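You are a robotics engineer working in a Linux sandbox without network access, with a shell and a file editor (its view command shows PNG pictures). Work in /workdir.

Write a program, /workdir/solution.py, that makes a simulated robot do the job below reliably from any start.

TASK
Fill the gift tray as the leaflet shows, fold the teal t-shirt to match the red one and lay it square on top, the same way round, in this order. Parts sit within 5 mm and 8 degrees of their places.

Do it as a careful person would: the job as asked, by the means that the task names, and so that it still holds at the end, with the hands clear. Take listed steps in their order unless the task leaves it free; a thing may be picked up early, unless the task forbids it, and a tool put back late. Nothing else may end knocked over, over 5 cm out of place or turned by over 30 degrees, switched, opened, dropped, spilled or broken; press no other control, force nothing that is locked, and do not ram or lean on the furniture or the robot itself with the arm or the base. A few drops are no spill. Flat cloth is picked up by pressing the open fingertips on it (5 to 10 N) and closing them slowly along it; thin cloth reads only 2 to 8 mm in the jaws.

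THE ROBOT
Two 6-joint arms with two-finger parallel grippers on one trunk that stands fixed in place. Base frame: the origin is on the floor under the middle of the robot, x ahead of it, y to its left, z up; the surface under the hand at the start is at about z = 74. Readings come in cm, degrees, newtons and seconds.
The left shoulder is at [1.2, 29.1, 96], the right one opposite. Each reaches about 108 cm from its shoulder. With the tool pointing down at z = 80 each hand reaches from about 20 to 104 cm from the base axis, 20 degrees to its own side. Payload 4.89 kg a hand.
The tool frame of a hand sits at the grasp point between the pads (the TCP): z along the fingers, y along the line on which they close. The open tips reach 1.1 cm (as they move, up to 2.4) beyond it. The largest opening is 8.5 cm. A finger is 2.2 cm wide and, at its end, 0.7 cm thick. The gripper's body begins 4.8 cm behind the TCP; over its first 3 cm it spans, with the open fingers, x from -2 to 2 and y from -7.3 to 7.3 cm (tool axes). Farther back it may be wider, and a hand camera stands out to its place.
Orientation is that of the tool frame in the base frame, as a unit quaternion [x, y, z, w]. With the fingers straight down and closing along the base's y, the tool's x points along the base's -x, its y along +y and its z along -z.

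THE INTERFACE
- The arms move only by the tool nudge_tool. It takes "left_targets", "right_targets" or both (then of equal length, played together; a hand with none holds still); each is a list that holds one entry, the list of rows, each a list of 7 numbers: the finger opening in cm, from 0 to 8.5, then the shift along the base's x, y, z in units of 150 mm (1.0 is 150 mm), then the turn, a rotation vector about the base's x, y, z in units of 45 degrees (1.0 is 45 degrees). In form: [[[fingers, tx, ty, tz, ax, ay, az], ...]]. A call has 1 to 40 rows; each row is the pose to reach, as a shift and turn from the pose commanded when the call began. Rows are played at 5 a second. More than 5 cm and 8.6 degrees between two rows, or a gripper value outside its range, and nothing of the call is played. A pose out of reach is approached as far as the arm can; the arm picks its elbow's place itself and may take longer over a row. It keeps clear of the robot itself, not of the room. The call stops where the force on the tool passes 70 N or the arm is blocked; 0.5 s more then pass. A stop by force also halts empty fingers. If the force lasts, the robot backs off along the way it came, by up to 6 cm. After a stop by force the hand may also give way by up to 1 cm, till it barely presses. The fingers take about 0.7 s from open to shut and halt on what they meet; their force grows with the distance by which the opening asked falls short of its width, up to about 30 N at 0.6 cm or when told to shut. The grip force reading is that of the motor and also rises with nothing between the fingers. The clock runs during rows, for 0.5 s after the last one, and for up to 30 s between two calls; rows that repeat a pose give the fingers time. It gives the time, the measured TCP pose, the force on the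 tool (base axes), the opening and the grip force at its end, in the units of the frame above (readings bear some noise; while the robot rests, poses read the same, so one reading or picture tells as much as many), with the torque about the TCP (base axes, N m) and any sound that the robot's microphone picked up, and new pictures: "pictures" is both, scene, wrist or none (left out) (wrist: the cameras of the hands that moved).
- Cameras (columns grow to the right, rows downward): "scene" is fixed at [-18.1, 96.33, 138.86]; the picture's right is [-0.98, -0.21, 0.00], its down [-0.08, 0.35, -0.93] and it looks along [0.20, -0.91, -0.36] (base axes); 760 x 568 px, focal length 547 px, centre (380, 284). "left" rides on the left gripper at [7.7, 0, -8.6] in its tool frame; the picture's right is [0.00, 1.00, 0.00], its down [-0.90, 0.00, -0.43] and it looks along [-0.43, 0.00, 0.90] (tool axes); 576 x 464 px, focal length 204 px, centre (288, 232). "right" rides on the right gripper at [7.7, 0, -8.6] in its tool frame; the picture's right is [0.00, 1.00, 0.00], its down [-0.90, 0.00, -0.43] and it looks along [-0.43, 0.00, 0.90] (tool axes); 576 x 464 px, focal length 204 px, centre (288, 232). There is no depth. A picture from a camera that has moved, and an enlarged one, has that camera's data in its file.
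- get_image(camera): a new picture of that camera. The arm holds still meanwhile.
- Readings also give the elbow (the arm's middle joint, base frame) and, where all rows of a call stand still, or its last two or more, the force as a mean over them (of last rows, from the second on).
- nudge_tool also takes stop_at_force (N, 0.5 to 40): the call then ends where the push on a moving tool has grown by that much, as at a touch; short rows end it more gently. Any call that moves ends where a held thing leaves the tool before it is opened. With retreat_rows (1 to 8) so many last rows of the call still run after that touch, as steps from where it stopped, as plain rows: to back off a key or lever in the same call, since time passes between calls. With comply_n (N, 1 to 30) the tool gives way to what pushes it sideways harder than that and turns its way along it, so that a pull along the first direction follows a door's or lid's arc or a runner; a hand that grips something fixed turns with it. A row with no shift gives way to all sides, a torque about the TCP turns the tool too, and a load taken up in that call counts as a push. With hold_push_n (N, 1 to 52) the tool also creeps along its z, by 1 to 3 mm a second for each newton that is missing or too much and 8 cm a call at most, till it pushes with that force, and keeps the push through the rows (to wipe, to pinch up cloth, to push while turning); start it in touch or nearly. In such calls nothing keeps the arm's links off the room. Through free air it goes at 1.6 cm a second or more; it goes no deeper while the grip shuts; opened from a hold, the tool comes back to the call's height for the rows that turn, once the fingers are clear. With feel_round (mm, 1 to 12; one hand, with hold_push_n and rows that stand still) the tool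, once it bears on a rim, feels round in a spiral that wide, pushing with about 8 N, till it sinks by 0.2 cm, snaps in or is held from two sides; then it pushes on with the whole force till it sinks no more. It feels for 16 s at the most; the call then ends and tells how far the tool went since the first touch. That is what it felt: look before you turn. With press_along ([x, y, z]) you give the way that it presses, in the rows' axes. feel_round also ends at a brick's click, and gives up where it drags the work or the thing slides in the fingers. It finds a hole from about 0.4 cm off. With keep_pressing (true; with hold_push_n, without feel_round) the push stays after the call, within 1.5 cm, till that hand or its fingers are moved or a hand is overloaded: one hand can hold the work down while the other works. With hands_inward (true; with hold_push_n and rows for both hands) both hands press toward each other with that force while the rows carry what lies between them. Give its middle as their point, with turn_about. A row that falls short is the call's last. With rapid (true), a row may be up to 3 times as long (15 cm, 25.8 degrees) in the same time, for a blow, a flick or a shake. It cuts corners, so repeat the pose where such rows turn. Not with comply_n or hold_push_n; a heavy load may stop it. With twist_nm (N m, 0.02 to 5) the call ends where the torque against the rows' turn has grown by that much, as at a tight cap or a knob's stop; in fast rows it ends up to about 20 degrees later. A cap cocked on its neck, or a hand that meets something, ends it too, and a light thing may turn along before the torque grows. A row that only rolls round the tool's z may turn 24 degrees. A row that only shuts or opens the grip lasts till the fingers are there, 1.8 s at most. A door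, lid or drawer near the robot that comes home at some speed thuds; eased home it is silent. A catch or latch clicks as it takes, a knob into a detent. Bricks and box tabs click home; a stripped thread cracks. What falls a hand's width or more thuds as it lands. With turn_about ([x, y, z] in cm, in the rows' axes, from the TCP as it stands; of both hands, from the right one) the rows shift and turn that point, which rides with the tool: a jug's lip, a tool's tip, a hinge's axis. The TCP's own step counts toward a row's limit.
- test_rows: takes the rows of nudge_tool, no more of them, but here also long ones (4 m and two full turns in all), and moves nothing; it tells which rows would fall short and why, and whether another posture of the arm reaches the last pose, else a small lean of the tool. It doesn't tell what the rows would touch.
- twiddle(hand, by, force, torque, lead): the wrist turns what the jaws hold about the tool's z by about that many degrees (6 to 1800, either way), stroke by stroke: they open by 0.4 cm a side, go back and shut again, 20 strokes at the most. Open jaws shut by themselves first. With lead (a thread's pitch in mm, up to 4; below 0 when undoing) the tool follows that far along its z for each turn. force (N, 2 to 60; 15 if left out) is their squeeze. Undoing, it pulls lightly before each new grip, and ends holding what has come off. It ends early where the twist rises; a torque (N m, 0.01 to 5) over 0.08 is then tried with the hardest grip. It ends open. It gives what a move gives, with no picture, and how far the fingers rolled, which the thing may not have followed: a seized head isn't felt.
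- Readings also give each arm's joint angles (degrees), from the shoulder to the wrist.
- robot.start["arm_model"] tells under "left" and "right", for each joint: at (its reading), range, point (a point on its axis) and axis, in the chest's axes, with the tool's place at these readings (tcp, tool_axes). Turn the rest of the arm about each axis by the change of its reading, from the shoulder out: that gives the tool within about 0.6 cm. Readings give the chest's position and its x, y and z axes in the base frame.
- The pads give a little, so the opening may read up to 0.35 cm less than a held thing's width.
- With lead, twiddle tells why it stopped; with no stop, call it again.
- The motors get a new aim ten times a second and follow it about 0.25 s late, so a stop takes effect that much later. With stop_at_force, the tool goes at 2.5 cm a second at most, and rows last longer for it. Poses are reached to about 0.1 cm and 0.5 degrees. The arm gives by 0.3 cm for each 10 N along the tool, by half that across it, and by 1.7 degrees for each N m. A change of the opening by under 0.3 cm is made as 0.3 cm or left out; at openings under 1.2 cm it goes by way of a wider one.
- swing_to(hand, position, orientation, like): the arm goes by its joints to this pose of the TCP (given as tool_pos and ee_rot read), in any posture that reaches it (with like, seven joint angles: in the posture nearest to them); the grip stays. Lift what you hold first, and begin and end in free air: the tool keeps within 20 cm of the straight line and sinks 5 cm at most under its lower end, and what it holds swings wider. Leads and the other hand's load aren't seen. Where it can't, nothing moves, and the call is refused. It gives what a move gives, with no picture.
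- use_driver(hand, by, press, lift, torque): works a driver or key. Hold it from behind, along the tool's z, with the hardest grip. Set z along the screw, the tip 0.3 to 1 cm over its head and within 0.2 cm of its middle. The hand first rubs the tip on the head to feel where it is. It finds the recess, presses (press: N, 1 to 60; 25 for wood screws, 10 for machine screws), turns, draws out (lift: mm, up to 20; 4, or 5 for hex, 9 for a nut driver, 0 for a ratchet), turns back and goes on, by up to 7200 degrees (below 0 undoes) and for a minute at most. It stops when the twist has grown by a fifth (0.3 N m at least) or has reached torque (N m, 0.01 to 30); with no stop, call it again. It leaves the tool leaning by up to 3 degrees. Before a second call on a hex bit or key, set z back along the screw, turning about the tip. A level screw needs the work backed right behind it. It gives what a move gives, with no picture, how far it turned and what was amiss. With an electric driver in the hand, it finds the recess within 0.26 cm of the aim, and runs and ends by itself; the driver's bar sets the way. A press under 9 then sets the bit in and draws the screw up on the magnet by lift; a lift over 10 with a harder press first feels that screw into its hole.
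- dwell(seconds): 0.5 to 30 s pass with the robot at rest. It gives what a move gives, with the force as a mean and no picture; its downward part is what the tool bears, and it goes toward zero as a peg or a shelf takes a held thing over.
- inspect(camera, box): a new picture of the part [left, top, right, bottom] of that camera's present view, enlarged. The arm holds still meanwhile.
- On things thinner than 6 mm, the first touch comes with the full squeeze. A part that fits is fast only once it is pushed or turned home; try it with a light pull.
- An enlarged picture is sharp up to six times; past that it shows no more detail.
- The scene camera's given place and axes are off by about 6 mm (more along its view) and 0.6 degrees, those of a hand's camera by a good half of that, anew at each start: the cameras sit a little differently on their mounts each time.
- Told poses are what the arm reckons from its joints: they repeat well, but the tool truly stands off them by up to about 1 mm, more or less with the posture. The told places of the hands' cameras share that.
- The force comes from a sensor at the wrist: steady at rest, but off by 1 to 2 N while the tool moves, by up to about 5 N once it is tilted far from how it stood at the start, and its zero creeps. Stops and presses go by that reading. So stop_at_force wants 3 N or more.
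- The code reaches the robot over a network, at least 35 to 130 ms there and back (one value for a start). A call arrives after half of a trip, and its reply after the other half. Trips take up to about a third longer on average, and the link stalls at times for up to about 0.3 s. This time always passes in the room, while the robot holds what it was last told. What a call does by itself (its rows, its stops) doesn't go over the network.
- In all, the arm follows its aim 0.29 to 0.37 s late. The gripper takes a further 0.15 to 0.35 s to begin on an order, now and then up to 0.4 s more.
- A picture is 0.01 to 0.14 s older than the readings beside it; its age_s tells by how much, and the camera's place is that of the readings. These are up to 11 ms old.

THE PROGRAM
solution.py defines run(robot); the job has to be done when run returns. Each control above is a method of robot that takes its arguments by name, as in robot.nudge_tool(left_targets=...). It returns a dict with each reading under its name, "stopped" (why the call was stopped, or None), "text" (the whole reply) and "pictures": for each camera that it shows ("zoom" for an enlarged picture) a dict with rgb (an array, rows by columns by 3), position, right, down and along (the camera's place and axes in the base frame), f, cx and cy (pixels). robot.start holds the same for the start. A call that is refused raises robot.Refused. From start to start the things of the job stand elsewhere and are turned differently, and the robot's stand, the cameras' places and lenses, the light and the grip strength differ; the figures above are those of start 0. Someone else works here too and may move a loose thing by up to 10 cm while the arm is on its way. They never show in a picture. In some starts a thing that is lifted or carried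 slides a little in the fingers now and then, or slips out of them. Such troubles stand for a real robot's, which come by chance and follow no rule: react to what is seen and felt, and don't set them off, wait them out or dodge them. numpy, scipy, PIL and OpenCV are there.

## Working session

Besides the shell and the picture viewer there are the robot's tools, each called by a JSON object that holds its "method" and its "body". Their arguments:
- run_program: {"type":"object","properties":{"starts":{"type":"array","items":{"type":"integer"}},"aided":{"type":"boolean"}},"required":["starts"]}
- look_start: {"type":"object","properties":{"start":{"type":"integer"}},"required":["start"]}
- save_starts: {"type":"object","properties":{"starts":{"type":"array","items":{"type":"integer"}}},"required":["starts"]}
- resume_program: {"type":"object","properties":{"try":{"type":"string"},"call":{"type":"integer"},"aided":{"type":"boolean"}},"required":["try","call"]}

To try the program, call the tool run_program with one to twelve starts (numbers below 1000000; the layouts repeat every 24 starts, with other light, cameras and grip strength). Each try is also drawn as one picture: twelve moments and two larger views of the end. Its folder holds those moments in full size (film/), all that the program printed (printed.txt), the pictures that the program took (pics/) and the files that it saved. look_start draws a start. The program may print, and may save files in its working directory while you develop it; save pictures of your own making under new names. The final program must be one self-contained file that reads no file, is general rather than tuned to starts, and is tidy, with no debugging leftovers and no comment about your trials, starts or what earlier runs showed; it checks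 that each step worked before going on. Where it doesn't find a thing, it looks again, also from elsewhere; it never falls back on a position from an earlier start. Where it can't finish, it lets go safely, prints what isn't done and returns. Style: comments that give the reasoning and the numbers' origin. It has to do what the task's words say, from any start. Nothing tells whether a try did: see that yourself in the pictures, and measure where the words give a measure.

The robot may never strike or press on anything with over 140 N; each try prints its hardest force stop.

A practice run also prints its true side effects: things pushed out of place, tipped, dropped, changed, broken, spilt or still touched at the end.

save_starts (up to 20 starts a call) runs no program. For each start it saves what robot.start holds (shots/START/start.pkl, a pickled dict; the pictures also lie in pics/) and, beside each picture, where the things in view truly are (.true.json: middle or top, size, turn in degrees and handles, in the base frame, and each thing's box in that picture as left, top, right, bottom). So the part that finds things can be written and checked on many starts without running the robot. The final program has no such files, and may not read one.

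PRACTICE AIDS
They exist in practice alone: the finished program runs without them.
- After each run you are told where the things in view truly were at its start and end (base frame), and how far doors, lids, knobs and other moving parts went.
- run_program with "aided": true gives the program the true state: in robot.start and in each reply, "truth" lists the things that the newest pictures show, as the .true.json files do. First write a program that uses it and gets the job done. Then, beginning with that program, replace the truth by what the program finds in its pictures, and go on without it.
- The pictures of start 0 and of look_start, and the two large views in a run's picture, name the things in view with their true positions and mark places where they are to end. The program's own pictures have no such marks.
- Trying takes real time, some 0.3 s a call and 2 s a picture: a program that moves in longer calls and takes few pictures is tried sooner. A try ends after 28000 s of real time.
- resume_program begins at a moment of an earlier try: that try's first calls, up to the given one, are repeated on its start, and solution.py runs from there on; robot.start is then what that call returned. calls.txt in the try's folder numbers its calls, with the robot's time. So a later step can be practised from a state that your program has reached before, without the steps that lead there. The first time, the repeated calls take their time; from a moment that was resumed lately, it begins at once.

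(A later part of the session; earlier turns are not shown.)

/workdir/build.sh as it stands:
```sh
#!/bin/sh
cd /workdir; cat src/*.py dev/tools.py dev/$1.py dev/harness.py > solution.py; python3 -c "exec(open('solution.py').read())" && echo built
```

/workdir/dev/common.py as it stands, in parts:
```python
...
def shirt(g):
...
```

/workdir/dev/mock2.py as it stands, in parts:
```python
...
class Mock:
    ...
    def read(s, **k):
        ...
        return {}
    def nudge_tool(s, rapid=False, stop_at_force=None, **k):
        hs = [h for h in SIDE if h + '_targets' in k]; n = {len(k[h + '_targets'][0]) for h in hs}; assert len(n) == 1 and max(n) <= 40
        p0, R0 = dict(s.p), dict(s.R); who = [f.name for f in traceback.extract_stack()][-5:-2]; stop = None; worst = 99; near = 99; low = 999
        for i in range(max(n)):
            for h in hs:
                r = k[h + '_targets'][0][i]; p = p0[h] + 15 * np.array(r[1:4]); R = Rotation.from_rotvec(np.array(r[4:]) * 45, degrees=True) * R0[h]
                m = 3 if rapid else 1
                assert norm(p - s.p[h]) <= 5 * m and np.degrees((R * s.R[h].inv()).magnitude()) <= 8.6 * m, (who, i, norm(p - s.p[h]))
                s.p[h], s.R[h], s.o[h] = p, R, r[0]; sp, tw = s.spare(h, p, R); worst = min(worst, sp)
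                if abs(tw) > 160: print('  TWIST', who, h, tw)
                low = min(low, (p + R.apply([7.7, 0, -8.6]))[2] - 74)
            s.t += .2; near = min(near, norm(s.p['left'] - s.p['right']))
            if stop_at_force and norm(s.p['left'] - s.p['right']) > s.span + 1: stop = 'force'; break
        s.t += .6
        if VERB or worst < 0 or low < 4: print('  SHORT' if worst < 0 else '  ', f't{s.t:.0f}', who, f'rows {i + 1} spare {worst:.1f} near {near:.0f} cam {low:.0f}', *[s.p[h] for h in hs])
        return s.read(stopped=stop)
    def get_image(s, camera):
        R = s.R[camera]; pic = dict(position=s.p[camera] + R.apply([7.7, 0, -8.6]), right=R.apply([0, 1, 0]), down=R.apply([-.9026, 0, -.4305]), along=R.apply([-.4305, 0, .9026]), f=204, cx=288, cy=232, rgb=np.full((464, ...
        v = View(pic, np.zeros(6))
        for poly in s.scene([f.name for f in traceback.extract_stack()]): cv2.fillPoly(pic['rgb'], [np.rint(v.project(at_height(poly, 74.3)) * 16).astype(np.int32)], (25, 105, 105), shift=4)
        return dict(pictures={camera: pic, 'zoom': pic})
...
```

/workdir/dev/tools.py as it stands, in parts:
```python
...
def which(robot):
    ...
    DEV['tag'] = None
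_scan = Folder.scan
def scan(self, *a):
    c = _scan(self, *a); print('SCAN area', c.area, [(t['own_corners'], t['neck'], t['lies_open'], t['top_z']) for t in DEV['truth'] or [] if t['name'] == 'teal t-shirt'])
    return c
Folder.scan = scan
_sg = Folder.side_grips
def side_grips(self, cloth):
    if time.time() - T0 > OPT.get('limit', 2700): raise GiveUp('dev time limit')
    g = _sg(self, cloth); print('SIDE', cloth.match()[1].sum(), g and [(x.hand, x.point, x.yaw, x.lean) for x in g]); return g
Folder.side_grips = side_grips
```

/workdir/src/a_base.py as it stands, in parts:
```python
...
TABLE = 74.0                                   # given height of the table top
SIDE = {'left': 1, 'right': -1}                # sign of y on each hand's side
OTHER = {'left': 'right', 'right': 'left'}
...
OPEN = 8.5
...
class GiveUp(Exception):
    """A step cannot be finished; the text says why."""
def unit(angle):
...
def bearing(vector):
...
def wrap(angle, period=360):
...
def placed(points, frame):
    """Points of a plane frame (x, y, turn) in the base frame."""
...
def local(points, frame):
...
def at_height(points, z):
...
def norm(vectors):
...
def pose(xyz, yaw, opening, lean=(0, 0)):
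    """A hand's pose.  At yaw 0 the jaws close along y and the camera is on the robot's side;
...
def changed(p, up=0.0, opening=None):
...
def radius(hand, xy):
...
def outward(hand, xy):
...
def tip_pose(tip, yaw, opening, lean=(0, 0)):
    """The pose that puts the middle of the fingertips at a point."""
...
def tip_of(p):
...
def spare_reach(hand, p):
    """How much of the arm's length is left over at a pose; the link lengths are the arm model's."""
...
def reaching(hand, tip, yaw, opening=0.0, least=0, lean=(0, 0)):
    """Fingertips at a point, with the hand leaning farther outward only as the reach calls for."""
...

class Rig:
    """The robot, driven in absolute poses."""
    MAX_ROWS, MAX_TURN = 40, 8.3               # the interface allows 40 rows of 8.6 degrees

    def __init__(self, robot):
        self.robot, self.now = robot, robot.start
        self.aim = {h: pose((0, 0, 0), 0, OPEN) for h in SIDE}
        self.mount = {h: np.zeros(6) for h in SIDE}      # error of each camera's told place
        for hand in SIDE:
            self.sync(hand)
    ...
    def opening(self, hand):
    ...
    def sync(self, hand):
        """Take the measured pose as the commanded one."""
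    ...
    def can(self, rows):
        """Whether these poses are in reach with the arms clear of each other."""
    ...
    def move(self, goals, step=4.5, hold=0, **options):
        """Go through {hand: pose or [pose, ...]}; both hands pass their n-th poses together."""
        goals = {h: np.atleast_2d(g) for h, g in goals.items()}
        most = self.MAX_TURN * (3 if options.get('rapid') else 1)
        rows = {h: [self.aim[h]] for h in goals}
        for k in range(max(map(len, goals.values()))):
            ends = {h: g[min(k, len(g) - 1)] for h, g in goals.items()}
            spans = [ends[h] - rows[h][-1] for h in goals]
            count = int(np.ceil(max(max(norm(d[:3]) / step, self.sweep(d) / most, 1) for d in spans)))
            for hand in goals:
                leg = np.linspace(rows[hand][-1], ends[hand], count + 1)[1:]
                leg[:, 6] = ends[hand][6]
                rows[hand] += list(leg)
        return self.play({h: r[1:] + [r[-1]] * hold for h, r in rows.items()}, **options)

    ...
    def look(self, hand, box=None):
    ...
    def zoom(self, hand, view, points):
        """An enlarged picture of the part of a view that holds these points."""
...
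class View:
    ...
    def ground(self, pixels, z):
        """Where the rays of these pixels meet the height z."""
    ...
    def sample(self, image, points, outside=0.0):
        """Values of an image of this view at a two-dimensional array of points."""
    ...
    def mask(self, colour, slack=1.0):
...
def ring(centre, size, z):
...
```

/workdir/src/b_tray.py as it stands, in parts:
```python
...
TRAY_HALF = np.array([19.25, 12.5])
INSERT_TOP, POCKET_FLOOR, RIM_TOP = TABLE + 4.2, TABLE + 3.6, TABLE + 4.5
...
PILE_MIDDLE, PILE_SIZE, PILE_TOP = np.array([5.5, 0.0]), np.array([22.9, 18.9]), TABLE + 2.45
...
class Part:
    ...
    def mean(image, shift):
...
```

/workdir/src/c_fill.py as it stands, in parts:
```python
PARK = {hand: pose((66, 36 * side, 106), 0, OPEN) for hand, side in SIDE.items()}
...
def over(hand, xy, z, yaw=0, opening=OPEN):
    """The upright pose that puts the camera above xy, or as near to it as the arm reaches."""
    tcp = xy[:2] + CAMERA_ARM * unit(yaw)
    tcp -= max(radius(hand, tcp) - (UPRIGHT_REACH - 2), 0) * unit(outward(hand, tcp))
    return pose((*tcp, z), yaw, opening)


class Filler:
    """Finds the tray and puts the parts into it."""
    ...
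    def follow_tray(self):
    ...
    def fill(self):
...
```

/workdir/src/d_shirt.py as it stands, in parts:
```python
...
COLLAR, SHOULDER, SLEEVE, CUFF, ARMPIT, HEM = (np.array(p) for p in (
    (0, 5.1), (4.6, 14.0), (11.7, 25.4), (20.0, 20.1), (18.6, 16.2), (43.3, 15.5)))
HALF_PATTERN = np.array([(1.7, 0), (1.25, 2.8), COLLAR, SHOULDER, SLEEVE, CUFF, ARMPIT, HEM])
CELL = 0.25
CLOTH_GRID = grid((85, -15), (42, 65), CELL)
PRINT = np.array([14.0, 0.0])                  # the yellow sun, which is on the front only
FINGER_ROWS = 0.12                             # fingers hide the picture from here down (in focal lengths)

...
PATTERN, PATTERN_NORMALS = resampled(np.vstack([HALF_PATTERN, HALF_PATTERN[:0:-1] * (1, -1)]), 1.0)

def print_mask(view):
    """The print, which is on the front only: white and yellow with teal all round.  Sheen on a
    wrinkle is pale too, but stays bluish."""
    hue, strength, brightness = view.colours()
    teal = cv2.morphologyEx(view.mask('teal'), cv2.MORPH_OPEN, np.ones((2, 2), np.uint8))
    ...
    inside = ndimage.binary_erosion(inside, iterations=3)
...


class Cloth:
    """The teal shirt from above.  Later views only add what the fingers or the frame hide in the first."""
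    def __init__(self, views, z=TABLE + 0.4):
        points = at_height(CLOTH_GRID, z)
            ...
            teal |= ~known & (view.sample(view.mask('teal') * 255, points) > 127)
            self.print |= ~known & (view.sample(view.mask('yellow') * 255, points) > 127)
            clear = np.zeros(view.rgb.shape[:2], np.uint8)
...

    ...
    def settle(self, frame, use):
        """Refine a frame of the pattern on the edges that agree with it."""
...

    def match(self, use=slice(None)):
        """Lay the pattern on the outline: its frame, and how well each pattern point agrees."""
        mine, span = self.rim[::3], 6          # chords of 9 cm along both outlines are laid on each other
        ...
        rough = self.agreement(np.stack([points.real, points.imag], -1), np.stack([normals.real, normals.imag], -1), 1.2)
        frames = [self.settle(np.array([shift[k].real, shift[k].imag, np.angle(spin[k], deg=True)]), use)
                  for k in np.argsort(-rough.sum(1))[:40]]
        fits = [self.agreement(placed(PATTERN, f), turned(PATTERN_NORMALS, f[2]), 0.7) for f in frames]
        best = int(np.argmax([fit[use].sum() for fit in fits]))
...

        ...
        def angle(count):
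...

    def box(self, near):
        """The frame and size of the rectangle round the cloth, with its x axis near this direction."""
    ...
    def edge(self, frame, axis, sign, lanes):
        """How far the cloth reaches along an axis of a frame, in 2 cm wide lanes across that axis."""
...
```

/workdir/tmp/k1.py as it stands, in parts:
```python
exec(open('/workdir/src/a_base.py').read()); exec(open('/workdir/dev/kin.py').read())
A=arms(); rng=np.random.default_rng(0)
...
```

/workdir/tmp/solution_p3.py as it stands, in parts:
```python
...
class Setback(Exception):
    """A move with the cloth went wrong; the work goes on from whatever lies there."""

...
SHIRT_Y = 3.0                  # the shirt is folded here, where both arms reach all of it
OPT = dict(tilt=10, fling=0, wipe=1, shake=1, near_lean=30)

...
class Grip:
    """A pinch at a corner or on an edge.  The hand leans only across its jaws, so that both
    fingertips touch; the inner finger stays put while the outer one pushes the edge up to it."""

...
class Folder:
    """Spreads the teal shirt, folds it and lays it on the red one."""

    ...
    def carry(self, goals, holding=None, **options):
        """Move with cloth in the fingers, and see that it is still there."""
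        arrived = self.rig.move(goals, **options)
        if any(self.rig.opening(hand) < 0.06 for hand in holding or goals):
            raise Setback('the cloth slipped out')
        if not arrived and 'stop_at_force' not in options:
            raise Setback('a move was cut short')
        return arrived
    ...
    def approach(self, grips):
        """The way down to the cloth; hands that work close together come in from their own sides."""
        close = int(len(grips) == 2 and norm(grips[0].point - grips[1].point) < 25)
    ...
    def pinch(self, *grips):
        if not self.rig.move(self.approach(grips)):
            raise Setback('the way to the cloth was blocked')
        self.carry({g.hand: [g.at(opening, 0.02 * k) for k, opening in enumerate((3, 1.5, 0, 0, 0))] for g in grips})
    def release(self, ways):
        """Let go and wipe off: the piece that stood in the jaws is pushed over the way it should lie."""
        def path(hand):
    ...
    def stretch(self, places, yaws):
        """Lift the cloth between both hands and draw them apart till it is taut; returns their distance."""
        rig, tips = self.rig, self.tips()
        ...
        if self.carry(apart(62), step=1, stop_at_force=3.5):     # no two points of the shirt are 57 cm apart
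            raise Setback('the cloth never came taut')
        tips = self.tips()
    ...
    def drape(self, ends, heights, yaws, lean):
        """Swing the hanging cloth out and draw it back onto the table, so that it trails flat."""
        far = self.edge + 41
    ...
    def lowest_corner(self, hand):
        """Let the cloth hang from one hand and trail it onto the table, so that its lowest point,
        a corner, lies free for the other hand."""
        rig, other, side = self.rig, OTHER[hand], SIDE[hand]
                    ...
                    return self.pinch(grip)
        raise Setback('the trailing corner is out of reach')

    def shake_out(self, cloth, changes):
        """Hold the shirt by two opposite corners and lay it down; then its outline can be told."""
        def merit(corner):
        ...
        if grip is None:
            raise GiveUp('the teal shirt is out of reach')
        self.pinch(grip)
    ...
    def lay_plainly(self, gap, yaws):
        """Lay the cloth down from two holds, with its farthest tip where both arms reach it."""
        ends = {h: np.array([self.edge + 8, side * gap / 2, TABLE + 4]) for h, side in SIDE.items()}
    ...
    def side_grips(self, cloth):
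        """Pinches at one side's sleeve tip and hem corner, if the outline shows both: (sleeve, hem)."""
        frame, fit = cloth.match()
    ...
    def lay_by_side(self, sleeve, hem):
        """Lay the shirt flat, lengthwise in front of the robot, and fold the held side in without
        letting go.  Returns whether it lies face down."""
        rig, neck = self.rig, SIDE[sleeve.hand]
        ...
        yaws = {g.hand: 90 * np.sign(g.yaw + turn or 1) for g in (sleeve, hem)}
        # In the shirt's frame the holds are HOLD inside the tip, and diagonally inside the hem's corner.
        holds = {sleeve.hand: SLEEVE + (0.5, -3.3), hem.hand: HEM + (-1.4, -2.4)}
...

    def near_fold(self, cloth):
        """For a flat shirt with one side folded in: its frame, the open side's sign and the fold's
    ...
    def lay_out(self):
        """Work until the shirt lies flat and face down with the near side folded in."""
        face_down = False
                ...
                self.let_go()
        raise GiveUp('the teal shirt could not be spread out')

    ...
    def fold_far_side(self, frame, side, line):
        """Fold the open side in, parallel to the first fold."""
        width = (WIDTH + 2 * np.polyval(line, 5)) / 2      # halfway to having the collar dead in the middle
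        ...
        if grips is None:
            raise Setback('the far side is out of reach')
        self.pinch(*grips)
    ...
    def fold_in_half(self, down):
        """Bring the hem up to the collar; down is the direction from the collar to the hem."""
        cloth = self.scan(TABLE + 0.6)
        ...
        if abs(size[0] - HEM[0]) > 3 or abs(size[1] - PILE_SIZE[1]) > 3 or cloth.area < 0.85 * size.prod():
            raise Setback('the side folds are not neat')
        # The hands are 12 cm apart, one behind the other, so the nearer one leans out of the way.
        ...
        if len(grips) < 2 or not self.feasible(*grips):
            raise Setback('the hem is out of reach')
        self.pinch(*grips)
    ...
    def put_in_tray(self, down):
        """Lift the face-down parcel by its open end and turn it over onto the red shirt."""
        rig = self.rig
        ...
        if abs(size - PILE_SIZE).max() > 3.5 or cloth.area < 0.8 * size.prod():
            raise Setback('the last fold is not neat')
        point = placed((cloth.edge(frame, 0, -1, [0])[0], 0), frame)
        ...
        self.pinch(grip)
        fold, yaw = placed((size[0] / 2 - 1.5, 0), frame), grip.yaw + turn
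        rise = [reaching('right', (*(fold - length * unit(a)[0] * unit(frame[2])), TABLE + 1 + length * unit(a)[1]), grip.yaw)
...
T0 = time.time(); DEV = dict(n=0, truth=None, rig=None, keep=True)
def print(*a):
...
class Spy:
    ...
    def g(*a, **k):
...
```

```bash
cd /workdir && python3 - <<'E'
s=open('src/a_base.py').read()
s=s.replace('''class Rig:
''','''def drawn_in(hand, p):
    """A pose on the way, moved towards the arm's foot if it is a little too far."""
    return pose(p[:3] - at_height(unit(outward(hand, p)), 0) * 1.2 * max(0.3 - spare_reach(hand, p), 0), p[3], p[6], p[4:6])


class Rig:
''',1)
s=s.replace("rows[hand] += list(leg)","rows[hand] += [drawn_in(hand, p) for p in leg[:-1]] + [leg[-1]]")
open('src/a_base.py','w').write(s)

s=open('src/d_shirt.py').read()
s=s.replace("PRINT = np.array([14.0, 0.0])                  # the yellow sun, which is on the front only\n","")
s=s.replace("view.sample(view.mask('yellow') * 255, points)","view.sample(print_mask(view) * 255, points)")
s=s.replace('''    def match(self, use=slice(None)):
        """Lay the pattern on the outline: its frame, and how well each pattern point agrees."""''','''    def match(self, use=slice(None), near=None):
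        """Lay the pattern on the outline, if wished near a given frame.  Returns its frame and
        how well each pattern point agrees."""''')
s=s.replace('''        frames = [self.settle(np.array([shift[k].real, shift[k].imag, np.angle(spin[k], deg=True)]), use)
                  for k in np.argsort(-rough.sum(1))[:40]]
''','''        frames = np.c_[shift.real, shift.imag, np.angle(spin, deg=True)][np.argsort(-rough.sum(1))]
        if near is not None:
            frames = np.vstack([near, frames[(norm(frames[:, :2] - near[:2]) < 9) & (abs(wrap(frames[:, 2] - near[2])) < 20)]])
        frames = [self.settle(frame, use) for frame in frames[:40]]
''')
s=s.replace('''    def box(self, near):''','''    def side_corners(self, frame, fit, side):
        """One side's sleeve tip and hem corner as (place, direction into the cloth, quality),
        or None.  Where a corner is not flat, the outline's nearest tip stands in for it."""
        found, tips = [], self.corners()
        for corner, inward in ((SLEEVE, -77), (HEM, -135)):
            point, inward = placed(corner * (1, side), frame), frame[2] + side * inward
            tip = min(tips, key=lambda c: norm(c[0] - point) + abs(wrap(c[1] - inward)) / 15)
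            if fit[norm(PATTERN - corner * (1, side)) < 4].mean() > 0.75:
                found.append((point, inward, 1.0))
            elif norm(tip[0] - point) < 9 and abs(wrap(tip[1] - inward)) < 70:
                found.append((*tip[:2], 0.7 - norm(tip[0] - point) / 12))
        return found if len(found) == 2 else None

    def box(self, near):''')
open('src/d_shirt.py','w').write(s)
E
cat > src/e_fold.py <<'E'


# ------------------------------------------------------------------ handling the shirt

class Setback(Exception):
    """A move with the cloth went wrong; the work goes on from whatever lies there."""


BITE, HOLD = 4.5, 3.4          # the jaws' opening for a pinch, and how far in from the edge they then hold
WIDTH = 18.6                   # aimed at; a little under the red shirt's, since folds are round
SHIRT_Y = 3.0                  # the shirt is folded here, where both arms reach all of it
OPT = dict(tilt=6, extra=0, near_lean=30, flat=0.55, skew=3.2, wipe=1, land=1.6, slack=2.2)


def peek(folder, name):
    pass


class Grip:
    """A pinch at a corner or on an edge.  The hand leans only across its jaws, so that both
    fingertips touch; the inner finger stays put while the outer one pushes the edge up to it."""

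    def __init__(self, hand, point, inward, yaw, lean, floor=TABLE):
        self.hand, self.yaw, self.lean = hand, yaw, lean * unit(yaw)
        self.closing = unit(yaw + 90) * (unit(yaw + 90) @ unit(inward))
        self.point = point + 2.0 * unit(inward) + (HOLD - 2.0) * self.closing
        # 0.2 cm under the floor makes the arm press with 7 N; a leaning finger is 1.1 cm lower at its edge.
        self.z = floor - 0.2 + 1.1 * np.sin(np.radians(abs(lean)))

    def at(self, opening, up=0.0):
        return tip_pose((*(self.point - self.closing * opening / 2), self.z + up), self.yaw, opening, self.lean)

    def in_reach(self):
        return min(spare_reach(self.hand, self.at(*state)) for state in ((BITE, 0), (BITE, 7), (0, 0))) > 0.6

    def nearest_finger(self):
        return tip_of(self.at(BITE))[0] - BITE / 2 * abs(unit(self.yaw + 90)[0])


class Folder:
    """Spreads the teal shirt, folds it and lays it on the red one."""

    def __init__(self, rig, filler):
        self.rig, self.filler, self.edge = rig, filler, filler.table_edge
        self.random = np.random.default_rng(0)

    # ---- single moves

    def withdraw(self, hands=tuple(SIDE)):
        """Take empty hands back to their own sides.  Drawing in an arm is always in reach, and
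        where the hands stand in each other's way the upper one has to go first."""
        rig = self.rig
        for _ in range(3):
            arrived = []
            for hand in sorted(hands, key=lambda h: -rig.aim[h][2]):
                p = rig.aim[hand]
                back = reaching(hand, tip_of(p) + at_height(-5 * unit(outward(hand, p)), 6), p[3], p[6], lean=p[4:6])
                arrived.append(rig.move({hand: [back, PARK[hand]]}))
            if all(arrived):
                return
        raise GiveUp("the arms are in each other's way")

    def scan(self, z=TABLE + 0.4):
        rig, views = self.rig, []
        if norm(rig.aim['left'][:3] - rig.aim['right'][:3]) < 25:
            rig.move({hand: self.aside(hand, rig.aim[hand]) for hand in SIDE})
        for ahead, y, height, lean in ((17, -3, 33, 0), (21, -10, 36, 15)):
            goals = {'left': PARK['left'], 'right': reaching('right', (self.edge + ahead, y, TABLE + height), 0, OPEN, lean)}
            if not rig.move(goals):
                self.withdraw()
                rig.move(goals)
            views.append(rig.look('right'))
        return Cloth(views, z)

    def carry(self, goals, holding=None, **options):
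        """Move with cloth in the fingers, and see that it is still there."""
        arrived = self.rig.move(goals, **options)
        if any(self.rig.opening(hand) < 0.06 for hand in holding or goals):
            raise Setback('the cloth slipped out')
        if not arrived and 'stop_at_force' not in options:
            raise Setback('a move was cut short')
        return arrived

    def choices(self, hand, point, inward, closing, turn=0, least_lean=0, floor=TABLE):
        """The pinches that are in reach and on the table, best first: closing as wanted, leaning
        little, and leaving the wrist room for a later turn."""
        point = np.array([max(point[0], self.edge + 0.3), point[1]])
        found, out = [], outward(hand, point)
        for yaw in wrap(closing + 90 + np.arange(0, 360, 15) - out) + out:
            sign = 1 if abs(yaw - out) < 90 else -1
            # Beyond 40 degrees the camera would touch the table.
            grips = (Grip(hand, point, inward, yaw, sign * lean, floor) for lean in range(least_lean, 41, 5))
            grip = next(filter(Grip.in_reach, grips), None)
            if grip and abs(yaw - out) < 150 and abs(yaw + turn) < 175 and grip.nearest_finger() > self.edge:
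                found.append((abs(wrap(yaw + 90 - closing, 180)) / 45 + norm(grip.lean) / 35 + abs(yaw - out) / 400, grip))
        return [grip for _, grip in sorted(found, key=lambda item: item[0])]

    @staticmethod
    def aside(hand, p):
        return drawn_in(hand, p + (0, 9 * SIDE[hand], 3, 0, 0, 0, 0))

    def approach(self, grips):
        """The way down to the cloth; hands that work close together come in from their own sides."""
        close = int(len(grips) == 2 and norm(grips[0].point - grips[1].point) < 25)
        return {g.hand: [self.aside(g.hand, g.at(BITE, 7))] * close + [g.at(BITE, up) for up in (7, 1, 0)] for g in grips}

    def feasible(self, *options):
        """Of lists of pinches, one list a hand, the first pinches that go together; else None."""
        return next((grips for grips in list(zip(*options))[:5] if self.rig.can(self.approach(grips))), None)

    def pinch(self, *grips):
        if not self.rig.move(self.approach(grips)):
            raise Setback('the way to the cloth was blocked')
        self.carry({g.hand: [g.at(opening, 0.02 * k) for k, opening in enumerate((3, 1.5, 0, 0, 0))] for g in grips})

    def release(self, ways):
        """Let go and wipe off: the piece that stood in the jaws is pushed over the way it should lie."""
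        def path(hand):
            p, way = self.rig.aim[hand], unit(ways[hand]) * OPT['wipe']
            return [reaching(hand, tip_of(p) + (*(way * ahead), up), p[3], 3.0, lean=p[4:6])
                    for ahead, up in ((0, 0.1), (0.1, 0.2), (0.2, 0.3), (2.5, 0.3), (4.5, 1), (4.5, 8))]

        self.rig.move({hand: path(hand) for hand in ways})

    def let_go(self):
        """After a setback: one hand puts down whatever is still held, well inside the table."""
        rig = self.rig
        for hand in SIDE:
            rig.sync(hand)
        holding = [h for h in SIDE if rig.aim[h][6] == 0 and rig.opening(h) > 0.06]
        last = max(holding, key=lambda h: rig.aim[h][2], default=None)
        empty = [h for h in SIDE if h != last]
        rig.move({h: changed(rig.aim[h], 0.5, BITE) for h in empty}, hold=2)
        self.withdraw(empty)
        if last:
            self.put_down(last)
            self.withdraw([last])

    def put_down(self, hand):
        """Lift the cloth clear of everything and trail it onto the middle of the table."""
        p, side = self.rig.aim[hand], SIDE[hand]
        up = reaching(hand, tip_of(p) * (1, 1, 0) + (-3, 0, TABLE + 56), p[3], lean=p[4:6])
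        trail = [reaching(hand, (self.edge + 18, y * side, TABLE + z), 0) for y, z in ((-8, 56), (-8, 44), (16, 3))]
        self.rig.move({hand: [up] + trail})
        self.release({hand: 90 * side})

    def tips(self):
        return {hand: tip_of(self.rig.aim[hand]) for hand in SIDE}

    def stretch(self, places, yaws):
        """Lift the cloth between both hands and draw them apart till it is taut; returns their distance."""
        rig, tips = self.rig, self.tips()
        middle, line = (places['left'] + places['right']) / 2, places['left'] - places['right']
        line, gap = line / norm(line), norm(tips['left'] - tips['right'])

        def apart(distance):
            return {h: reaching(h, middle + SIDE[h] * line * distance / 2, yaws[h], least=45) for h in SIDE}

        gap = max(gap - 0.5, 20)
        self.carry({h: [reaching(h, tips[h] + (-2, 0, 6), rig.aim[h][3], lean=rig.aim[h][4:6]), goal]
                    for h, goal in apart(gap).items()})
        if self.carry(apart(62), step=1, stop_at_force=3.5):     # no two points of the shirt are 57 cm apart
            raise Setback('the cloth never came taut')
        tips = self.tips()
        return norm(tips['left'] - tips['right']) - 1.0          # the stop comes about 1 cm late

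    def fling(self, ends, heights, yaws):
        """Swing the hanging cloth out and draw it back onto the table, so that it trails flat."""
        def at(hand, ahead, up):
            return reaching(hand, (self.edge + ahead, ends[hand][1], heights[hand] + up), yaws[hand], least=45)

        self.carry({h: at(h, 11, 2) for h in SIDE})
        self.carry({h: [at(h, *row) for row in ((24, 2), (37, 1), (40, -3), (38, -12), (32, -20))] for h in SIDE},
                   step=14.9, rapid=True)
        self.carry({h: reaching(h, ends[h], yaws[h], least=27) for h in SIDE})

    def fold_over(self, goals, across, arch=0.7):
        """Swing the held flap over in an arc, to {hand: (tip, yaw, lean)}, and let go of it there."""
        tips, paths = self.tips(), {}
        for hand, (end, yaw, lean) in goals.items():
            start, span = self.rig.aim[hand], end - tips[hand]
            paths[hand] = []
            for share in (0.2, 0.4, 0.6, 0.8, 1):
                ahead, up = unit(180 - 180 * share)
                tip = tips[hand] + span * (1 + ahead) / 2 + (0, 0, arch * up * max(norm(span[:2]) / 2, 4))
                paths[hand].append(reaching(hand, tip, start[3] + share * (yaw - start[3]),
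                                            lean=start[4:6] + share * (lean - start[4:6])))
        self.carry(paths, step=4)
        self.release({hand: across for hand in goals})

    # ---- from the heap to a flat shirt

    def lowest_corner(self, hand):
        """Let the cloth hang from one hand and trail it onto the table, so that its lowest point,
        a corner, lies free for the other hand."""
        rig, other, side = self.rig, OTHER[hand], SIDE[hand]
        x = self.edge + 17
        top = reaching(hand, (x, -8 * side, TABLE + 62), outward(hand, (x, -8 * side)), least=60)
        lift = reaching(hand, tip_of(rig.aim[hand]) + (-3, 0, 12), rig.aim[hand][3], lean=rig.aim[hand][4:6])
        away = drawn_in(other, changed(rig.aim[other], 3, OPEN))
        self.carry({hand: [lift, top], other: [away, PARK[other]]}, [hand])
        self.carry({hand: [changed(top, up) for up in (-12, -12, 0, 0, -12, -12, 0, 0)]}, step=13, rapid=True)
        trail = [reaching(hand, (x, y * side, TABLE + z), 0, least=30) for y, z in ((-8, 54), (30, 20))]
        self.carry({hand: trail, other: [PARK[other], pose((x + 5, -14 * side, 104), 0, OPEN)]}, [hand])
        cloth = Cloth([rig.look(other)])
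        ends = sorted((c for c in cloth.corners() if side * c[0][1] < 24), key=lambda c: side * c[0][1] - 3 * c[2])
        for point, inward, _ in ends[:2]:
            grips = self.feasible(self.choices(other, point, inward, inward))
            if grips:
                return self.pinch(*grips)
        raise Setback('the trailing corner is out of reach')

    def first_grip(self, cloth):
        def merit(corner):
            point, _, likeness = corner
            far = max(min(radius(hand, point) for hand in SIDE) - 85, 0) / (8 if cloth.area < 450 else 30)
            return likeness + norm(point - cloth.points.mean(0)) / 40 - far + 0.4 * self.random.random()

        for point, inward, _ in sorted(cloth.corners(), key=merit, reverse=True):
            for grip in self.choices(min(SIDE, key=lambda h: radius(h, point)), point, inward, inward):
                return grip
        raise GiveUp('the teal shirt is out of reach')

    def shake_out(self, cloth):
        """Hold the shirt by two opposite corners and lay it down; then its outline can be told."""
        grip = self.first_grip(cloth)
        self.pinch(grip)
        self.lowest_corner(grip.hand)
        if cloth.area < 450:                   # in a heap the first hold is no corner
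            self.lowest_corner(OTHER[grip.hand])
        yaws = {h: 0 for h in SIDE}
        gap = self.stretch({h: np.array([self.edge + 25, 26 * side, TABLE + 40]) for h, side in SIDE.items()}, yaws)
        print('plain gap', gap)
        self.lay_plainly(gap, yaws)

    def lay_plainly(self, gap, yaws):
        """Lay the cloth down from two holds, with its farthest tip where both arms reach it."""
        ends = {h: np.array([self.edge + 9, side * gap / 2, TABLE + 4]) for h, side in SIDE.items()}
        self.fling(ends, {h: TABLE + 36 for h in SIDE}, yaws)
        views = [self.rig.look(hand) for hand in SIDE]
        seen = np.vstack([view.ground(np.argwhere(view.mask('teal'))[:, ::-1], TABLE + 0.4) for view in views])
        seen = seen[(abs(seen - (self.edge + 25, 0)) < 30).all(1)]
        far = seen[np.argsort(seen[:, 0])[-40:]].mean(0) if len(seen) else np.zeros(2)
        print('far tip', far)
        shift = (np.clip(95 - far[0], -4.5, -1.5),
                 np.clip(-far[1], max(self.filler.tray[1] + TRAY_HALF[1] + 11 + gap / 2, -8), 8), -2.5)
        self.carry({h: reaching(h, ends[h] + shift, yaws[h]) for h in SIDE}, step=3)
        self.release({h: 90 * side for h, side in SIDE.items()})

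    def side_grips(self, cloth, frame, fit):
        """Pinches at one side's sleeve tip and hem corner, if the outline shows both: (sleeve, hem)."""
        pairs = filter(None, (cloth.side_corners(frame, fit, side) for side in (1, -1)))
        for sleeve, hem in sorted(pairs, key=lambda pair: -pair[0][2] - pair[1][2]):
            for hand in sorted(SIDE, key=lambda h: SIDE[h] * (hem[0][1] - sleeve[0][1])):
                turn = wrap(90 - bearing((sleeve[0] - hem[0]) * SIDE[hand]))
                grips = abs(turn) < 110 and self.feasible(*(self.choices(h, *corner[:2], frame[2] + 90, turn)
                                                            for h, corner in ((hand, sleeve), (OTHER[hand], hem))))
                if grips:
                    return grips
        return None

    def lay_by_side(self, sleeve, hem):
        """Lay the shirt flat, lengthwise in front of the robot, and fold the held side in without
        letting go.  Returns its frame, if the holds were right, and whether it lies face down."""
        rig, neck = self.rig, SIDE[sleeve.hand]
        self.pinch(sleeve, hem)
        turn = wrap(90 - bearing((sleeve.point - hem.point) * neck)) + 17 * neck
        yaws = {g.hand: 90 * np.sign(g.yaw + turn or 1) for g in (sleeve, hem)}
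        # In the shirt's frame the holds are HOLD inside the tip, and diagonally inside the hem's corner.
        holds = {sleeve.hand: SLEEVE + (0.5, -3.3), hem.hand: HEM + (-1.4, -2.4)}
        frame = np.array([self.edge + 0.5 + WIDTH / 2, SHIRT_Y + neck * HEM[0] / 2, -90 * neck])
        ends = {h: np.array([*placed(p * (1, -neck), frame), TABLE + 3]) for h, p in holds.items()}
        span = norm(holds[sleeve.hand] - holds[hem.hand])
        heights = {sleeve.hand: TABLE + 48, hem.hand: TABLE + 48 - span * np.sin(np.radians(OPT['tilt']))}
        gap = self.stretch({h: np.array([self.edge + 20, ends[h][1], heights[h] + 2]) for h in SIDE}, yaws)
        print('gap', round(gap, 1), OPT)
        # Taut, the side runs straight through the armpit, which makes it 5 cm longer.
        if abs(gap - span - 4) > 6:            # these were not the corners they seemed to be
            self.lay_plainly(gap, yaws)
            return None, False
        ends[hem.hand][1] -= neck * (min(span, gap - 3) + OPT['extra'] - span)
        goals = {h: (np.array([2 * frame[0] - WIDTH - ends[h][0], ends[h][1], TABLE + 1.3]), yaws[h], 0) for h in SIDE}
        # The sag between the hands and the table's edge takes up some cloth.
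        ends[sleeve.hand][0] += 1.2
        ends[hem.hand][0] += 2.2
        self.fling(ends, heights, yaws)
        pale = print_mask(rig.look(sleeve.hand)).sum()
        print('print', pale)
        self.fold_over(goals, 0)
        return frame, pale < 100               # the print covers 250 pixels and more from here

    def near_fold(self, cloth, frame, fit):
        """For a flat shirt with its near side folded in, the fold's distance from the middle
        line, as a straight line's two coefficients.  Else None."""
        side, lanes = open_side(frame), np.arange(6, 42, 2.5)
        reach = -side * cloth.edge(frame, 1, -side, lanes)
        line = np.polyfit(lanes, reach, 1)
        flat = fit[side * PATTERN[:, 1] > -5].mean()
        print('near_fold', frame, 'flat', round(flat, 2), np.polyval(line, (3, 43)), abs(np.polyval(line, lanes) - reach).max(), cloth.print.sum() * CELL ** 2)
        if (flat > OPT['flat'] and abs(np.polyval(line, (3, 43)) - WIDTH / 2).max() < OPT['skew']
                and abs(np.polyval(line, lanes) - reach).max() < 1.2 and cloth.print.sum() * CELL ** 2 < 1.5):
            return line
        return None

    def lay_out(self):
        """Work until the shirt lies flat and face down with the near side folded in."""
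        laid, face_down, lays = None, False, 0
        for _ in range(OPT.get('rounds', 16)):
            cloth = self.scan()
            frame, fit = cloth.match() if laid is None else cloth.match(open_side(laid) * PATTERN[:, 1] > -5, laid)
            line = self.near_fold(cloth, frame, fit) if laid is not None else None
            if face_down and line is not None:
                return cloth, frame, fit, line
            # Crumpled shapes agree with the pattern at under 42 points.  When laying by the side
            # gets nowhere, a shake starts it afresh.
            known = (laid is not None or fit.sum() > 42) and lays < 6
            grips = known and self.side_grips(cloth, frame, fit)
            print('SIDE', round(fit.sum()), grips and [(g.hand, g.point, round(g.yaw), g.lean) for g in grips])
            laid, face_down, lays = None, False, lays + 1 if grips else 0
            try:
                if grips:
                    laid, face_down = self.lay_by_side(*grips)
                else:
                    self.shake_out(cloth)
            except Setback as setback:
                print(setback)
                self.let_go()
        raise GiveUp('the teal shirt could not be spread out')

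    # ---- folding

    def fold_far_side(self, cloth, frame, fit, line):
        """Fold the open side in, parallel to the first fold."""
        side = open_side(frame)
        width = np.clip(2 * np.polyval(line, 5), WIDTH - 1, WIDTH + 1.2)     # the collar is to be in the middle
        ends = placed([(x, side * (width - np.polyval(line, x))) for x in (0, 43)], frame)
        across = bearing(ends[1] - ends[0]) - 90 * side
        corners = sorted(cloth.side_corners(frame, fit, side) or (), key=lambda c: -c[0][1])
        grips = self.feasible(*(self.choices(hand, *corner[:2], across) for hand, corner in zip(SIDE, corners)))
        if not grips:
            raise Setback('the far side is out of reach')
        print('far', width, [(g.hand, g.point, round(g.yaw), g.lean) for g in grips])
        self.pinch(*grips)
        goals = {}
        for grip in grips:
            mirrored = grip.point + 2 * unit(across) * ((ends[0] - grip.point) @ unit(across))
            slant = wrap(across + 90 - grip.yaw, 180)          # jaws that close across the fold work as a hinge
            goals[grip.hand] = at_height(mirrored, TABLE + 1.5), grip.yaw + slant * (abs(slant) < 50), 0
        self.fold_over(goals, across)

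    def fold_in_half(self, down):
        """Bring the hem up to the collar; down is the direction from the collar to the hem."""
        cloth = self.scan(TABLE + 0.6)
        frame, size = cloth.box(down)
        print('strip', frame, size, cloth.area / size.prod())
        if abs(size[0] - HEM[0]) > 4 or abs(size[1] - PILE_SIZE[1]) > 4 or cloth.area < 0.8 * size.prod():
            raise Setback('the side folds are not neat')
        # The hands are 12 cm apart, one behind the other, so the nearer one leans out of the way.
        lanes = sorted((-6, 6), key=lambda y: placed((0, y), frame)[0])
        near = 'right' if frame[1] > 0 else 'left'
        points = [placed((end, lane), frame) for end, lane in zip(cloth.edge(frame, 0, 1, lanes), lanes)]
        grips = self.feasible(self.choices(near, points[0], frame[2] + 180, frame[2], least_lean=OPT['near_lean']),
                              self.choices(OTHER[near], points[1], frame[2] + 180, frame[2]))
        if not grips:
            raise Setback('the hem is out of reach')
        self.pinch(*grips)
        # The hem is to end level with the dip of the neck, so that one pinch there takes both.
        goals = {}
        for grip in grips:
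            x, y = local(grip.point, frame)
            tip = at_height(placed((HALF_PATTERN[0, 0] - x, y), frame), TABLE + 1.8)
            goals[grip.hand] = tip, grip.yaw, grip.lean * (grip.hand == near)
        self.fold_over(goals, frame[2] + 180, 0.8)
        return frame[2]

    def put_in_tray(self, down):
        """Lift the face-down parcel by its open end and turn it over onto the red shirt."""
        self.filler.follow_tray()
        cloth = self.scan(TABLE + 0.9)
        frame, size = cloth.box(down)
        print('parcel', frame, size, cloth.area / size.prod())
        if abs(size - PILE_SIZE).max() > 4.5 or cloth.area < 0.75 * size.prod():
            raise Setback('the last fold is not neat')
        point = placed((cloth.edge(frame, 0, -1, [0])[0], 0), frame)
        tray = self.filler.tray
        turn = wrap(tray[2] - frame[2] - 180)
        grips = self.feasible(self.choices('right', point, frame[2], frame[2], -turn))
        if not grips:
            raise Setback('the folded shirt is out of reach')
        grip = grips[0]
        length = size[0] / 2 - local(grip.point, frame)[0]
        self.pinch(grip)
        fold, yaw = placed((size[0] / 2 - 1.5, 0), frame), grip.yaw + wrap(tray[2] - frame[2])
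        rise = [reaching('right', (*(fold - length * unit(a)[0] * unit(frame[2])), TABLE + 1 + length * unit(a)[1]), grip.yaw)
                for a in (20, 45, 70)]
        high = RIM_TOP + 4 + length
        self.carry({'right': rise + [reaching('right', (*fold, high), grip.yaw)]}, step=3.5)
        peek(self, 'hanging')
        foot, end = PILE_MIDDLE[0] - size[0] / 2 + 1.2, PILE_MIDDLE[0] - size[0] / 2 + length

        def above(x, z):
            return reaching('right', (*placed((x, 0), tray), z), yaw)

        self.carry({'right': above(foot, high)}, step=3.5, hold=3)
        peek(self, 'above')
        arc = [above(foot + (end - foot) * unit(a)[0], PILE_TOP + OPT['land'] + (length - OPT['slack']) * unit(a)[1])
               for a in (90, 75, 55, 35, 15, 0)]
        self.carry({'right': arc}, step=3)
        peek(self, 'placed')
        self.release({'right': tray[2]})

    def look_in_tray(self):
        tray = self.filler.tray
        self.rig.move({'right': over('right', placed(PILE_MIDDLE, tray) - (2, 0), 103)})
        view = self.rig.look('right')
        self.rig.zoom('right', view, ring(placed(PILE_MIDDLE, tray), 16, PILE_TOP))
        cloth = Cloth([view], PILE_TOP + 0.9)
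        frame, size = cloth.box(tray[2])
        print('in tray', local(frame[:2], tray) - PILE_MIDDLE, frame[2] - tray[2], size, cloth.area / size.prod(), cloth.print.sum() * CELL ** 2)

    def fold(self):
        for _ in range(6):
            cloth, frame, fit, line = self.lay_out()
            try:
                self.fold_far_side(cloth, frame, fit, line)
                self.put_in_tray(self.fold_in_half(frame[2]))
                return self.look_in_tray()
            except Setback as setback:
                print(setback)
                self.let_go()
        raise GiveUp('the teal shirt is not folded neatly')
E
python3 - <<'E'
s=open('/workdir/src/d_shirt.py').read()
s=s.replace('''def print_mask(view):''','''def open_side(frame):
    """The sign, in the shirt's frame, of the side that is farther from the robot."""
    return 1 if unit(frame[2] + 90)[0] > 0 else -1


def print_mask(view):''')
open('/workdir/src/d_shirt.py','w').write(s)
s=open('/workdir/src/e_fold.py').read()
s=s.replace('''        turn = wrap(tray[2] - frame[2] - 180)
        grips = self.feasible(self.choices('right', point, frame[2], frame[2], -turn))''','''        turn = wrap(tray[2] - frame[2])
        grips = self.feasible(self.choices('right', point, frame[2], frame[2], turn))''').replace("grip.yaw + wrap(tray[2] - frame[2])","grip.yaw + turn")
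open('/workdir/src/e_fold.py','w').write(s)
s=open('/workdir/dev/mock2.py').read()
s=s.replace("cv2.fillPoly(pic['rgb']","cv2.fillPoly(pic['rgb']")
open('/workdir/dev/mock2.py','w').write(s)
E
python3 dev/mock2.py 21 0 9 12 15 2>&1 | cut -c1-200 | grep -v "^gap\|^print\|^far tip\|^plain"
```

```text
SIDE 29 False
SIDE 88 None
SIDE 88 None
SIDE 88 None
ENDED the teal shirt could not be spread out
== state 21 64.5 t 157
SIDE 29 False
SIDE 90 [('left', array([ 93.2, -12.2]), -1, array([40. , -0.5])), ('right', array([ 64. , -25.7]), 44, array([0., 0.]))]
   side left [ 93.2 -12.2] -1 [40.  -0.5] [ 64.  -25.7] 44 [0. 0.]
   t58 ['lay_by_side', 'pinch', 'move'] rows 17 spare 1.1 near 27 cam 4 [ 91.8 -13.4  76.2] [ 64.3 -26.1  76. ]
   t59 ['pinch', 'carry', 'move'] rows 5 spare 1.4 near 30 cam 4 [ 91.7 -12.2  76.5] [ 64.  -25.7  76.3]
near_fold [ 69.8  24.5 -88.1] flat 0.99 [9.3 9.3] 0.16818197320906947 0.0
far 18.61857486961923 [('left', array([92.2, 13.1]), -88, array([  0.5, -15. ])), ('right', array([ 84.2, -16.9]), 92, array([-0.,  0.]))]
strip [ 70.7   2.9 -87.9] [43.3 19. ] 0.9962282744187858
parcel [ 70.3  13.3 -88.2] [22.3 18.8] 0.9974841534271495
  SHORT t129 ['fold', 'look_in_tray', 'move'] rows 14 spare -1.4 near 99 cam 24 [ 91.7 -62.2 103. ]
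in tray [-0.4  0. ] -0.07057055454428211 [20.  17.1] 1.0180987211929193 0.0
== state 21 59.7 t 129
SIDE 35 False
SIDE 81 [('left', array([68.6, 18.7]), -5, array([ 0., -0.])), ('right', array([97.4,  8.4]), 10, array([39.3,  7.3]))]
   side left [68.6 18.7] -5 [ 0. -0.] [97.4  8.4] 10 [39.3  7.3]
   t58 ['lay_by_side', 'pinch', 'move'] rows 11 spare 1.2 near 29 cam 4 [68.6 19.6 76. ] [95.8  9.2 76.2]
   t59 ['pinch', 'carry', 'move'] rows 5 spare 1.5 near 29 cam 4 [68.6 18.7 76.3] [95.9  8.1 76.5]
near_fold [ 74.6  24.6 -87.8] flat 1.0 [9.4 9.6] 0.11007458123386549 0.0
far 18.799161944841565 [('left', array([97.2, 12.9]), -73, array([  8.7, -28.7])), ('right', array([ 89.3, -16.8]), 92, array([-0.,  0.]))]
strip [ 75.5   2.9 -88.1] [43.4 18.9] 0.9966432387785903
parcel [ 75.1  13.3 -88. ] [22.2 18.8] 0.9964256855769711
  SHORT t130 ['fold', 'look_in_tray', 'move'] rows 15 spare -1.4 near 99 cam 23 [ 91.9 -61.2 103. ]
in tray [-0.7  0.2] 0.18985220253130508 [20.  17.3] 1.0110750074680164 0.0
== state 0 64.5 t 130
SIDE 34 False
SIDE 80 [('left', array([63.9, 18.6]), -4, array([ 0., -0.])), ('right', array([92.3,  8.1]), -4, array([29.9, -2.1]))]
   side left [63.9 18.6] -4 [ 0. -0.] [92.3  8.1] -4 [29.9 -2.1]
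near_fold [ 69.8  24.5 -88.1] flat 0.99 [9.3 9.3] 0.16818197320906947 0.0
far 18.61857486961923 [('left', array([92.2, 13.1]), -88, array([  0.5, -15. ])), ('right', array([ 84.2, -16.9]), 92, array([-0.,  0.]))]
strip [ 70.7   2.9 -87.9] [43.3 19. ] 0.9962282744187858
parcel [ 70.3  13.3 -88.2] [22.3 18.8] 0.9974841534271495
  SHORT t129 ['fold', 'look_in_tray', 'move'] rows 14 spare -1.4 near 99 cam 24 [ 91.7 -62.2 103. ]
in tray [-0.4  0. ] -0.07057055454428211 [20.  17.1] 1.0180987211929193 0.0
== state 0 59.7 t 129
SIDE 32 False
SIDE 64 [('left', array([95. , -8.6]), -5, array([34.9, -3. ])), ('right', array([ 67.9, -18. ]), 40, array([0., 0.]))]
   side left [95.  -8.6] -5 [34.9 -3. ] [ 67.9 -18. ] 40 [0. 0.]
near_fold [ 74.6  24.6 -87.8] flat 1.0 [9.4 9.6] 0.11007458123386549 0.0
far 18.799161944841565 [('left', array([97.2, 12.9]), -73, array([  8.7, -28.7])), ('right', array([ 89.3, -16.8]), 92, array([-0.,  0.]))]
strip [ 75.5   2.9 -88.1] [43.4 18.9] 0.9966432387785903
parcel [ 75.1  13.3 -88. ] [22.2 18.8] 0.9964256855769711
  SHORT t129 ['fold', 'look_in_tray', 'move'] rows 15 spare -1.4 near 99 cam 23 [ 91.9 -61.2 103. ]
in tray [-0.7  0.2] 0.18985220253130508 [20.  17.3] 1.0110750074680164 0.0
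== state 9 64.5 t 129
SIDE 31 False
SIDE 64 [('left', array([90. , -8.3]), 10, array([24.6,  4.3])), ('right', array([ 63.1, -17.9]), 40, array([0., 0.]))]
   side left [90.  -8.3] 10 [24.6  4.3] [ 63.1 -17.9] 40 [0. 0.]
near_fold [ 69.8  24.5 -88.1] flat 0.99 [9.3 9.3] 0.16818197320906947 0.0
far 18.61857486961923 [('left', array([92.2, 13.1]), -88, array([  0.5, -15. ])), ('right', array([ 84.2, -16.9]), 92, array([-0.,  0.]))]
strip [ 70.7   2.9 -87.9] [43.3 19. ] 0.9962282744187858
parcel [ 70.3  13.3 -88.2] [22.3 18.8] 0.9974841534271495
  SHORT t129 ['fold', 'look_in_tray', 'move'] rows 14 spare -1.4 near 99 cam 24 [ 91.7 -62.2 103. ]
in tray [-0.4  0. ] -0.07057055454428211 [20.  17.1] 1.0180987211929193 0.0
== state 9 59.7 t 129
SIDE 35 False
SIDE 63 [('left', array([91.5, -6.3]), 18, array([28.5,  9.4])), ('right', array([ 68.2, -20.4]), 48, array([0., 0.]))]
   side left [91.5 -6.3] 18 [28.5  9.4] [ 68.2 -20.4] 48 [0. 0.]
near_fold [ 74.6  24.6 -87.8] flat 1.0 [9.4 9.6] 0.11007458123386549 0.0
far 18.799161944841565 [('left', array([97.2, 12.9]), -73, array([  8.7, -28.7])), ('right', array([ 89.3, -16.8]), 92, array([-0.,  0.]))]
strip [ 75.5   2.9 -88.1] [43.4 18.9] 0.9966432387785903
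parcel [ 75.1  13.3 -88. ] [22.2 18.8] 0.9964256855769711
  SHORT t130 ['fold', 'look_in_tray', 'move'] rows 15 spare -1.4 near 99 cam 23 [ 91.9 -61.2 103. ]
in tray [-0.7  0.2] 0.18985220253130508 [20.  17.3] 1.0110750074680164 0.0
== state 12 64.5 t 130
SIDE 34 False
SIDE 62 [('left', array([86.4, -6.2]), 33, array([20.8, 13.8])), ('right', array([ 63.4, -20.4]), 48, array([0., 0.]))]
   side left [86.4 -6.2] 33 [20.8 13.8] [ 63.4 -20.4] 48 [0. 0.]
near_fold [ 69.8  24.5 -88.1] flat 0.99 [9.3 9.3] 0.16818197320906947 0.0
far 18.61857486961923 [('left', array([92.2, 13.1]), -88, array([  0.5, -15. ])), ('right', array([ 84.2, -16.9]), 92, array([-0.,  0.]))]
strip [ 70.7   2.9 -87.9] [43.3 19. ] 0.9962282744187858
parcel [ 70.3  13.3 -88.2] [22.3 18.8] 0.9974841534271495
  SHORT t130 ['fold', 'look_in_tray', 'move'] rows 14 spare -1.4 near 99 cam 24 [ 91.7 -62.2 103. ]
in tray [-0.4  0. ] -0.07057055454428211 [20.  17.1] 1.0180987211929193 0.0
== state 12 59.7 t 130
SIDE 34 False
SIDE 73 [('right', array([96.4, -6.9]), 66, array([10.1, 22.9])), ('left', array([84.7, 20.1]), -84, array([ 0., -0.]))]
   side right [96.4 -6.9] 66 [10.1 22.9] [84.7 20.1] -84 [ 0. -0.]
near_fold [ 74.6 -18.5  91.9] flat 0.99 [9.4 9.4] 0.13530680493225766 0.3125
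far 18.773311248381855 [('left', array([86.3, 23.7]), -88, array([ 0., -0.])), ('right', array([96.3, -5.3]), 77, array([ 7.9, 34.1]))]
strip [73.9  3.  92. ] [43.2 18.8] 0.9960600761640223
parcel [74.3 -7.4 92. ] [22.3 18.8] 0.9922262964254803
  SHORT t129 ['fold', 'look_in_tray', 'move'] rows 15 spare -1.4 near 99 cam 22 [ 91.9 -61.2 103. ]
in tray [-0.7  0.2] 0.18985220253130508 [20.  17.3] 1.0110750074680164 0.0
== state 15 64.5 t 129
SIDE 34 False
SIDE 70 [('right', array([91.5, -7.2]), 81, array([ 2.3, 14.8])), ('left', array([80. , 20.1]), -84, array([ 0., -0.]))]
   side right [91.5 -7.2] 81 [ 2.3 14.8] [80.  20.1] -84 [ 0. -0.]
near_fold [ 69.9 -18.6  92. ] flat 0.99 [9.4 9.4] 0.1186778764372658 0.125
far 18.784432074748064 [('left', array([81.4, 23.8]), -88, array([ 0., -0.])), ('right', array([91.5, -5.3]), 77, array([ 3.4, 14.6]))]
strip [69.2  3.  92. ] [43.2 18.9] 0.9958814994341157
parcel [69.6 -7.4 92. ] [22.1 18.7] 0.9990465277912012
  SHORT t128 ['fold', 'look_in_tray', 'move'] rows 14 spare -1.4 near 99 cam 23 [ 91.7 -62.2 103. ]
in tray [-0.4  0. ] -0.07057055454428211 [20.  17.1] 1.0180987211929193 0.0
== state 15 59.7 t 128
```

```bash
cd /workdir && python3 - <<'E'
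s=open('src/c_fill.py').read()
s=s.replace("    return pose((*tcp, z), yaw, opening)\n","    return drawn_in(hand, pose((*tcp, z), yaw, opening))\n")
open('src/c_fill.py','w').write(s)
s=open('dev/tools.py').read()
a=s.index('_scan = Folder.scan')
s=s[:a]+'''_scan = Folder.scan
def scan(self, *a):
    c = _scan(self, *a); print('SCAN area', c.area, [(t['own_corners'], t['neck'], t['lies_open'], t['top_z']) for t in DEV['truth'] or [] if t['name'] == 'teal t-shirt'])
    return c
Folder.scan = scan
def _limited(name):
    f = getattr(Folder, name)
    def g(self, *a):
        if time.time() - T0 > OPT.get('limit', 3500): raise GiveUp('dev time limit')
        if name in VARY: VARY[name](self)
        return f(self, *a)
    setattr(Folder, name, g)
VARY = {}
for _n in ('lay_by_side', 'shake_out'): _limited(_n)
'''
open('dev/tools.py','w').write(s)
E
cat > dev/p4.py <<'E'
def run(robot):
    s = which(robot); rng = np.random.default_rng(s); print('START', s)
    VARY['lay_by_side'] = lambda f: OPT.update(tilt=int(rng.choice([2, 9])), extra=float(rng.choice([-0.5, 1.5])))
    OPT.update(land=(1.6, 2.6)[s % 2], slack=(2.2, 3.2)[s % 2])
    first = Folder.first_grip; used = []
    def first_grip(self, cloth):
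        if used: return first(self, cloth)
        used.append(1); v = s % 6; mid = cloth.points.mean(0)
        tip = cloth.rim[np.argmin(cloth.rim[:, 0])]
        ext = lambda a: cloth.rim[np.argmax(cloth.rim @ unit(a))]
        point, inward, closing, floor = [(tip + (4, 1), 0, 90, TABLE + 1.6), (ext(135), -45, -45, TABLE), (ext(90), -90, 90, TABLE),
                                         (ext(-120), 70, 90, TABLE), (tip + (8, 0), 0, 90, TABLE + 4.0), (tip + (4, 2), 0, 90, TABLE + .2)][v]
        print('HEAP', v, point)
        for hand in sorted(SIDE, key=lambda h: radius(h, point)):
            g = self.choices(hand, point, inward, closing, floor=floor)
            if g: return g[0]
        print('HEAP default'); return first(self, cloth)
    Folder.first_grip = first_grip
    rig = Rig(robot); f = Filler(rig); f.fill(); print('FILLED', f.tray.tolist(), f.table_edge, rig.mount['right'].tolist())
    Folder(rig, f).fold()
E
python3 dev/mock2.py 0 2>&1 | grep "SHORT\|==\|Err"; ./build.sh p4
```

```text
== state 0 64.5 t 130
== state 0 59.7 t 129
built
```

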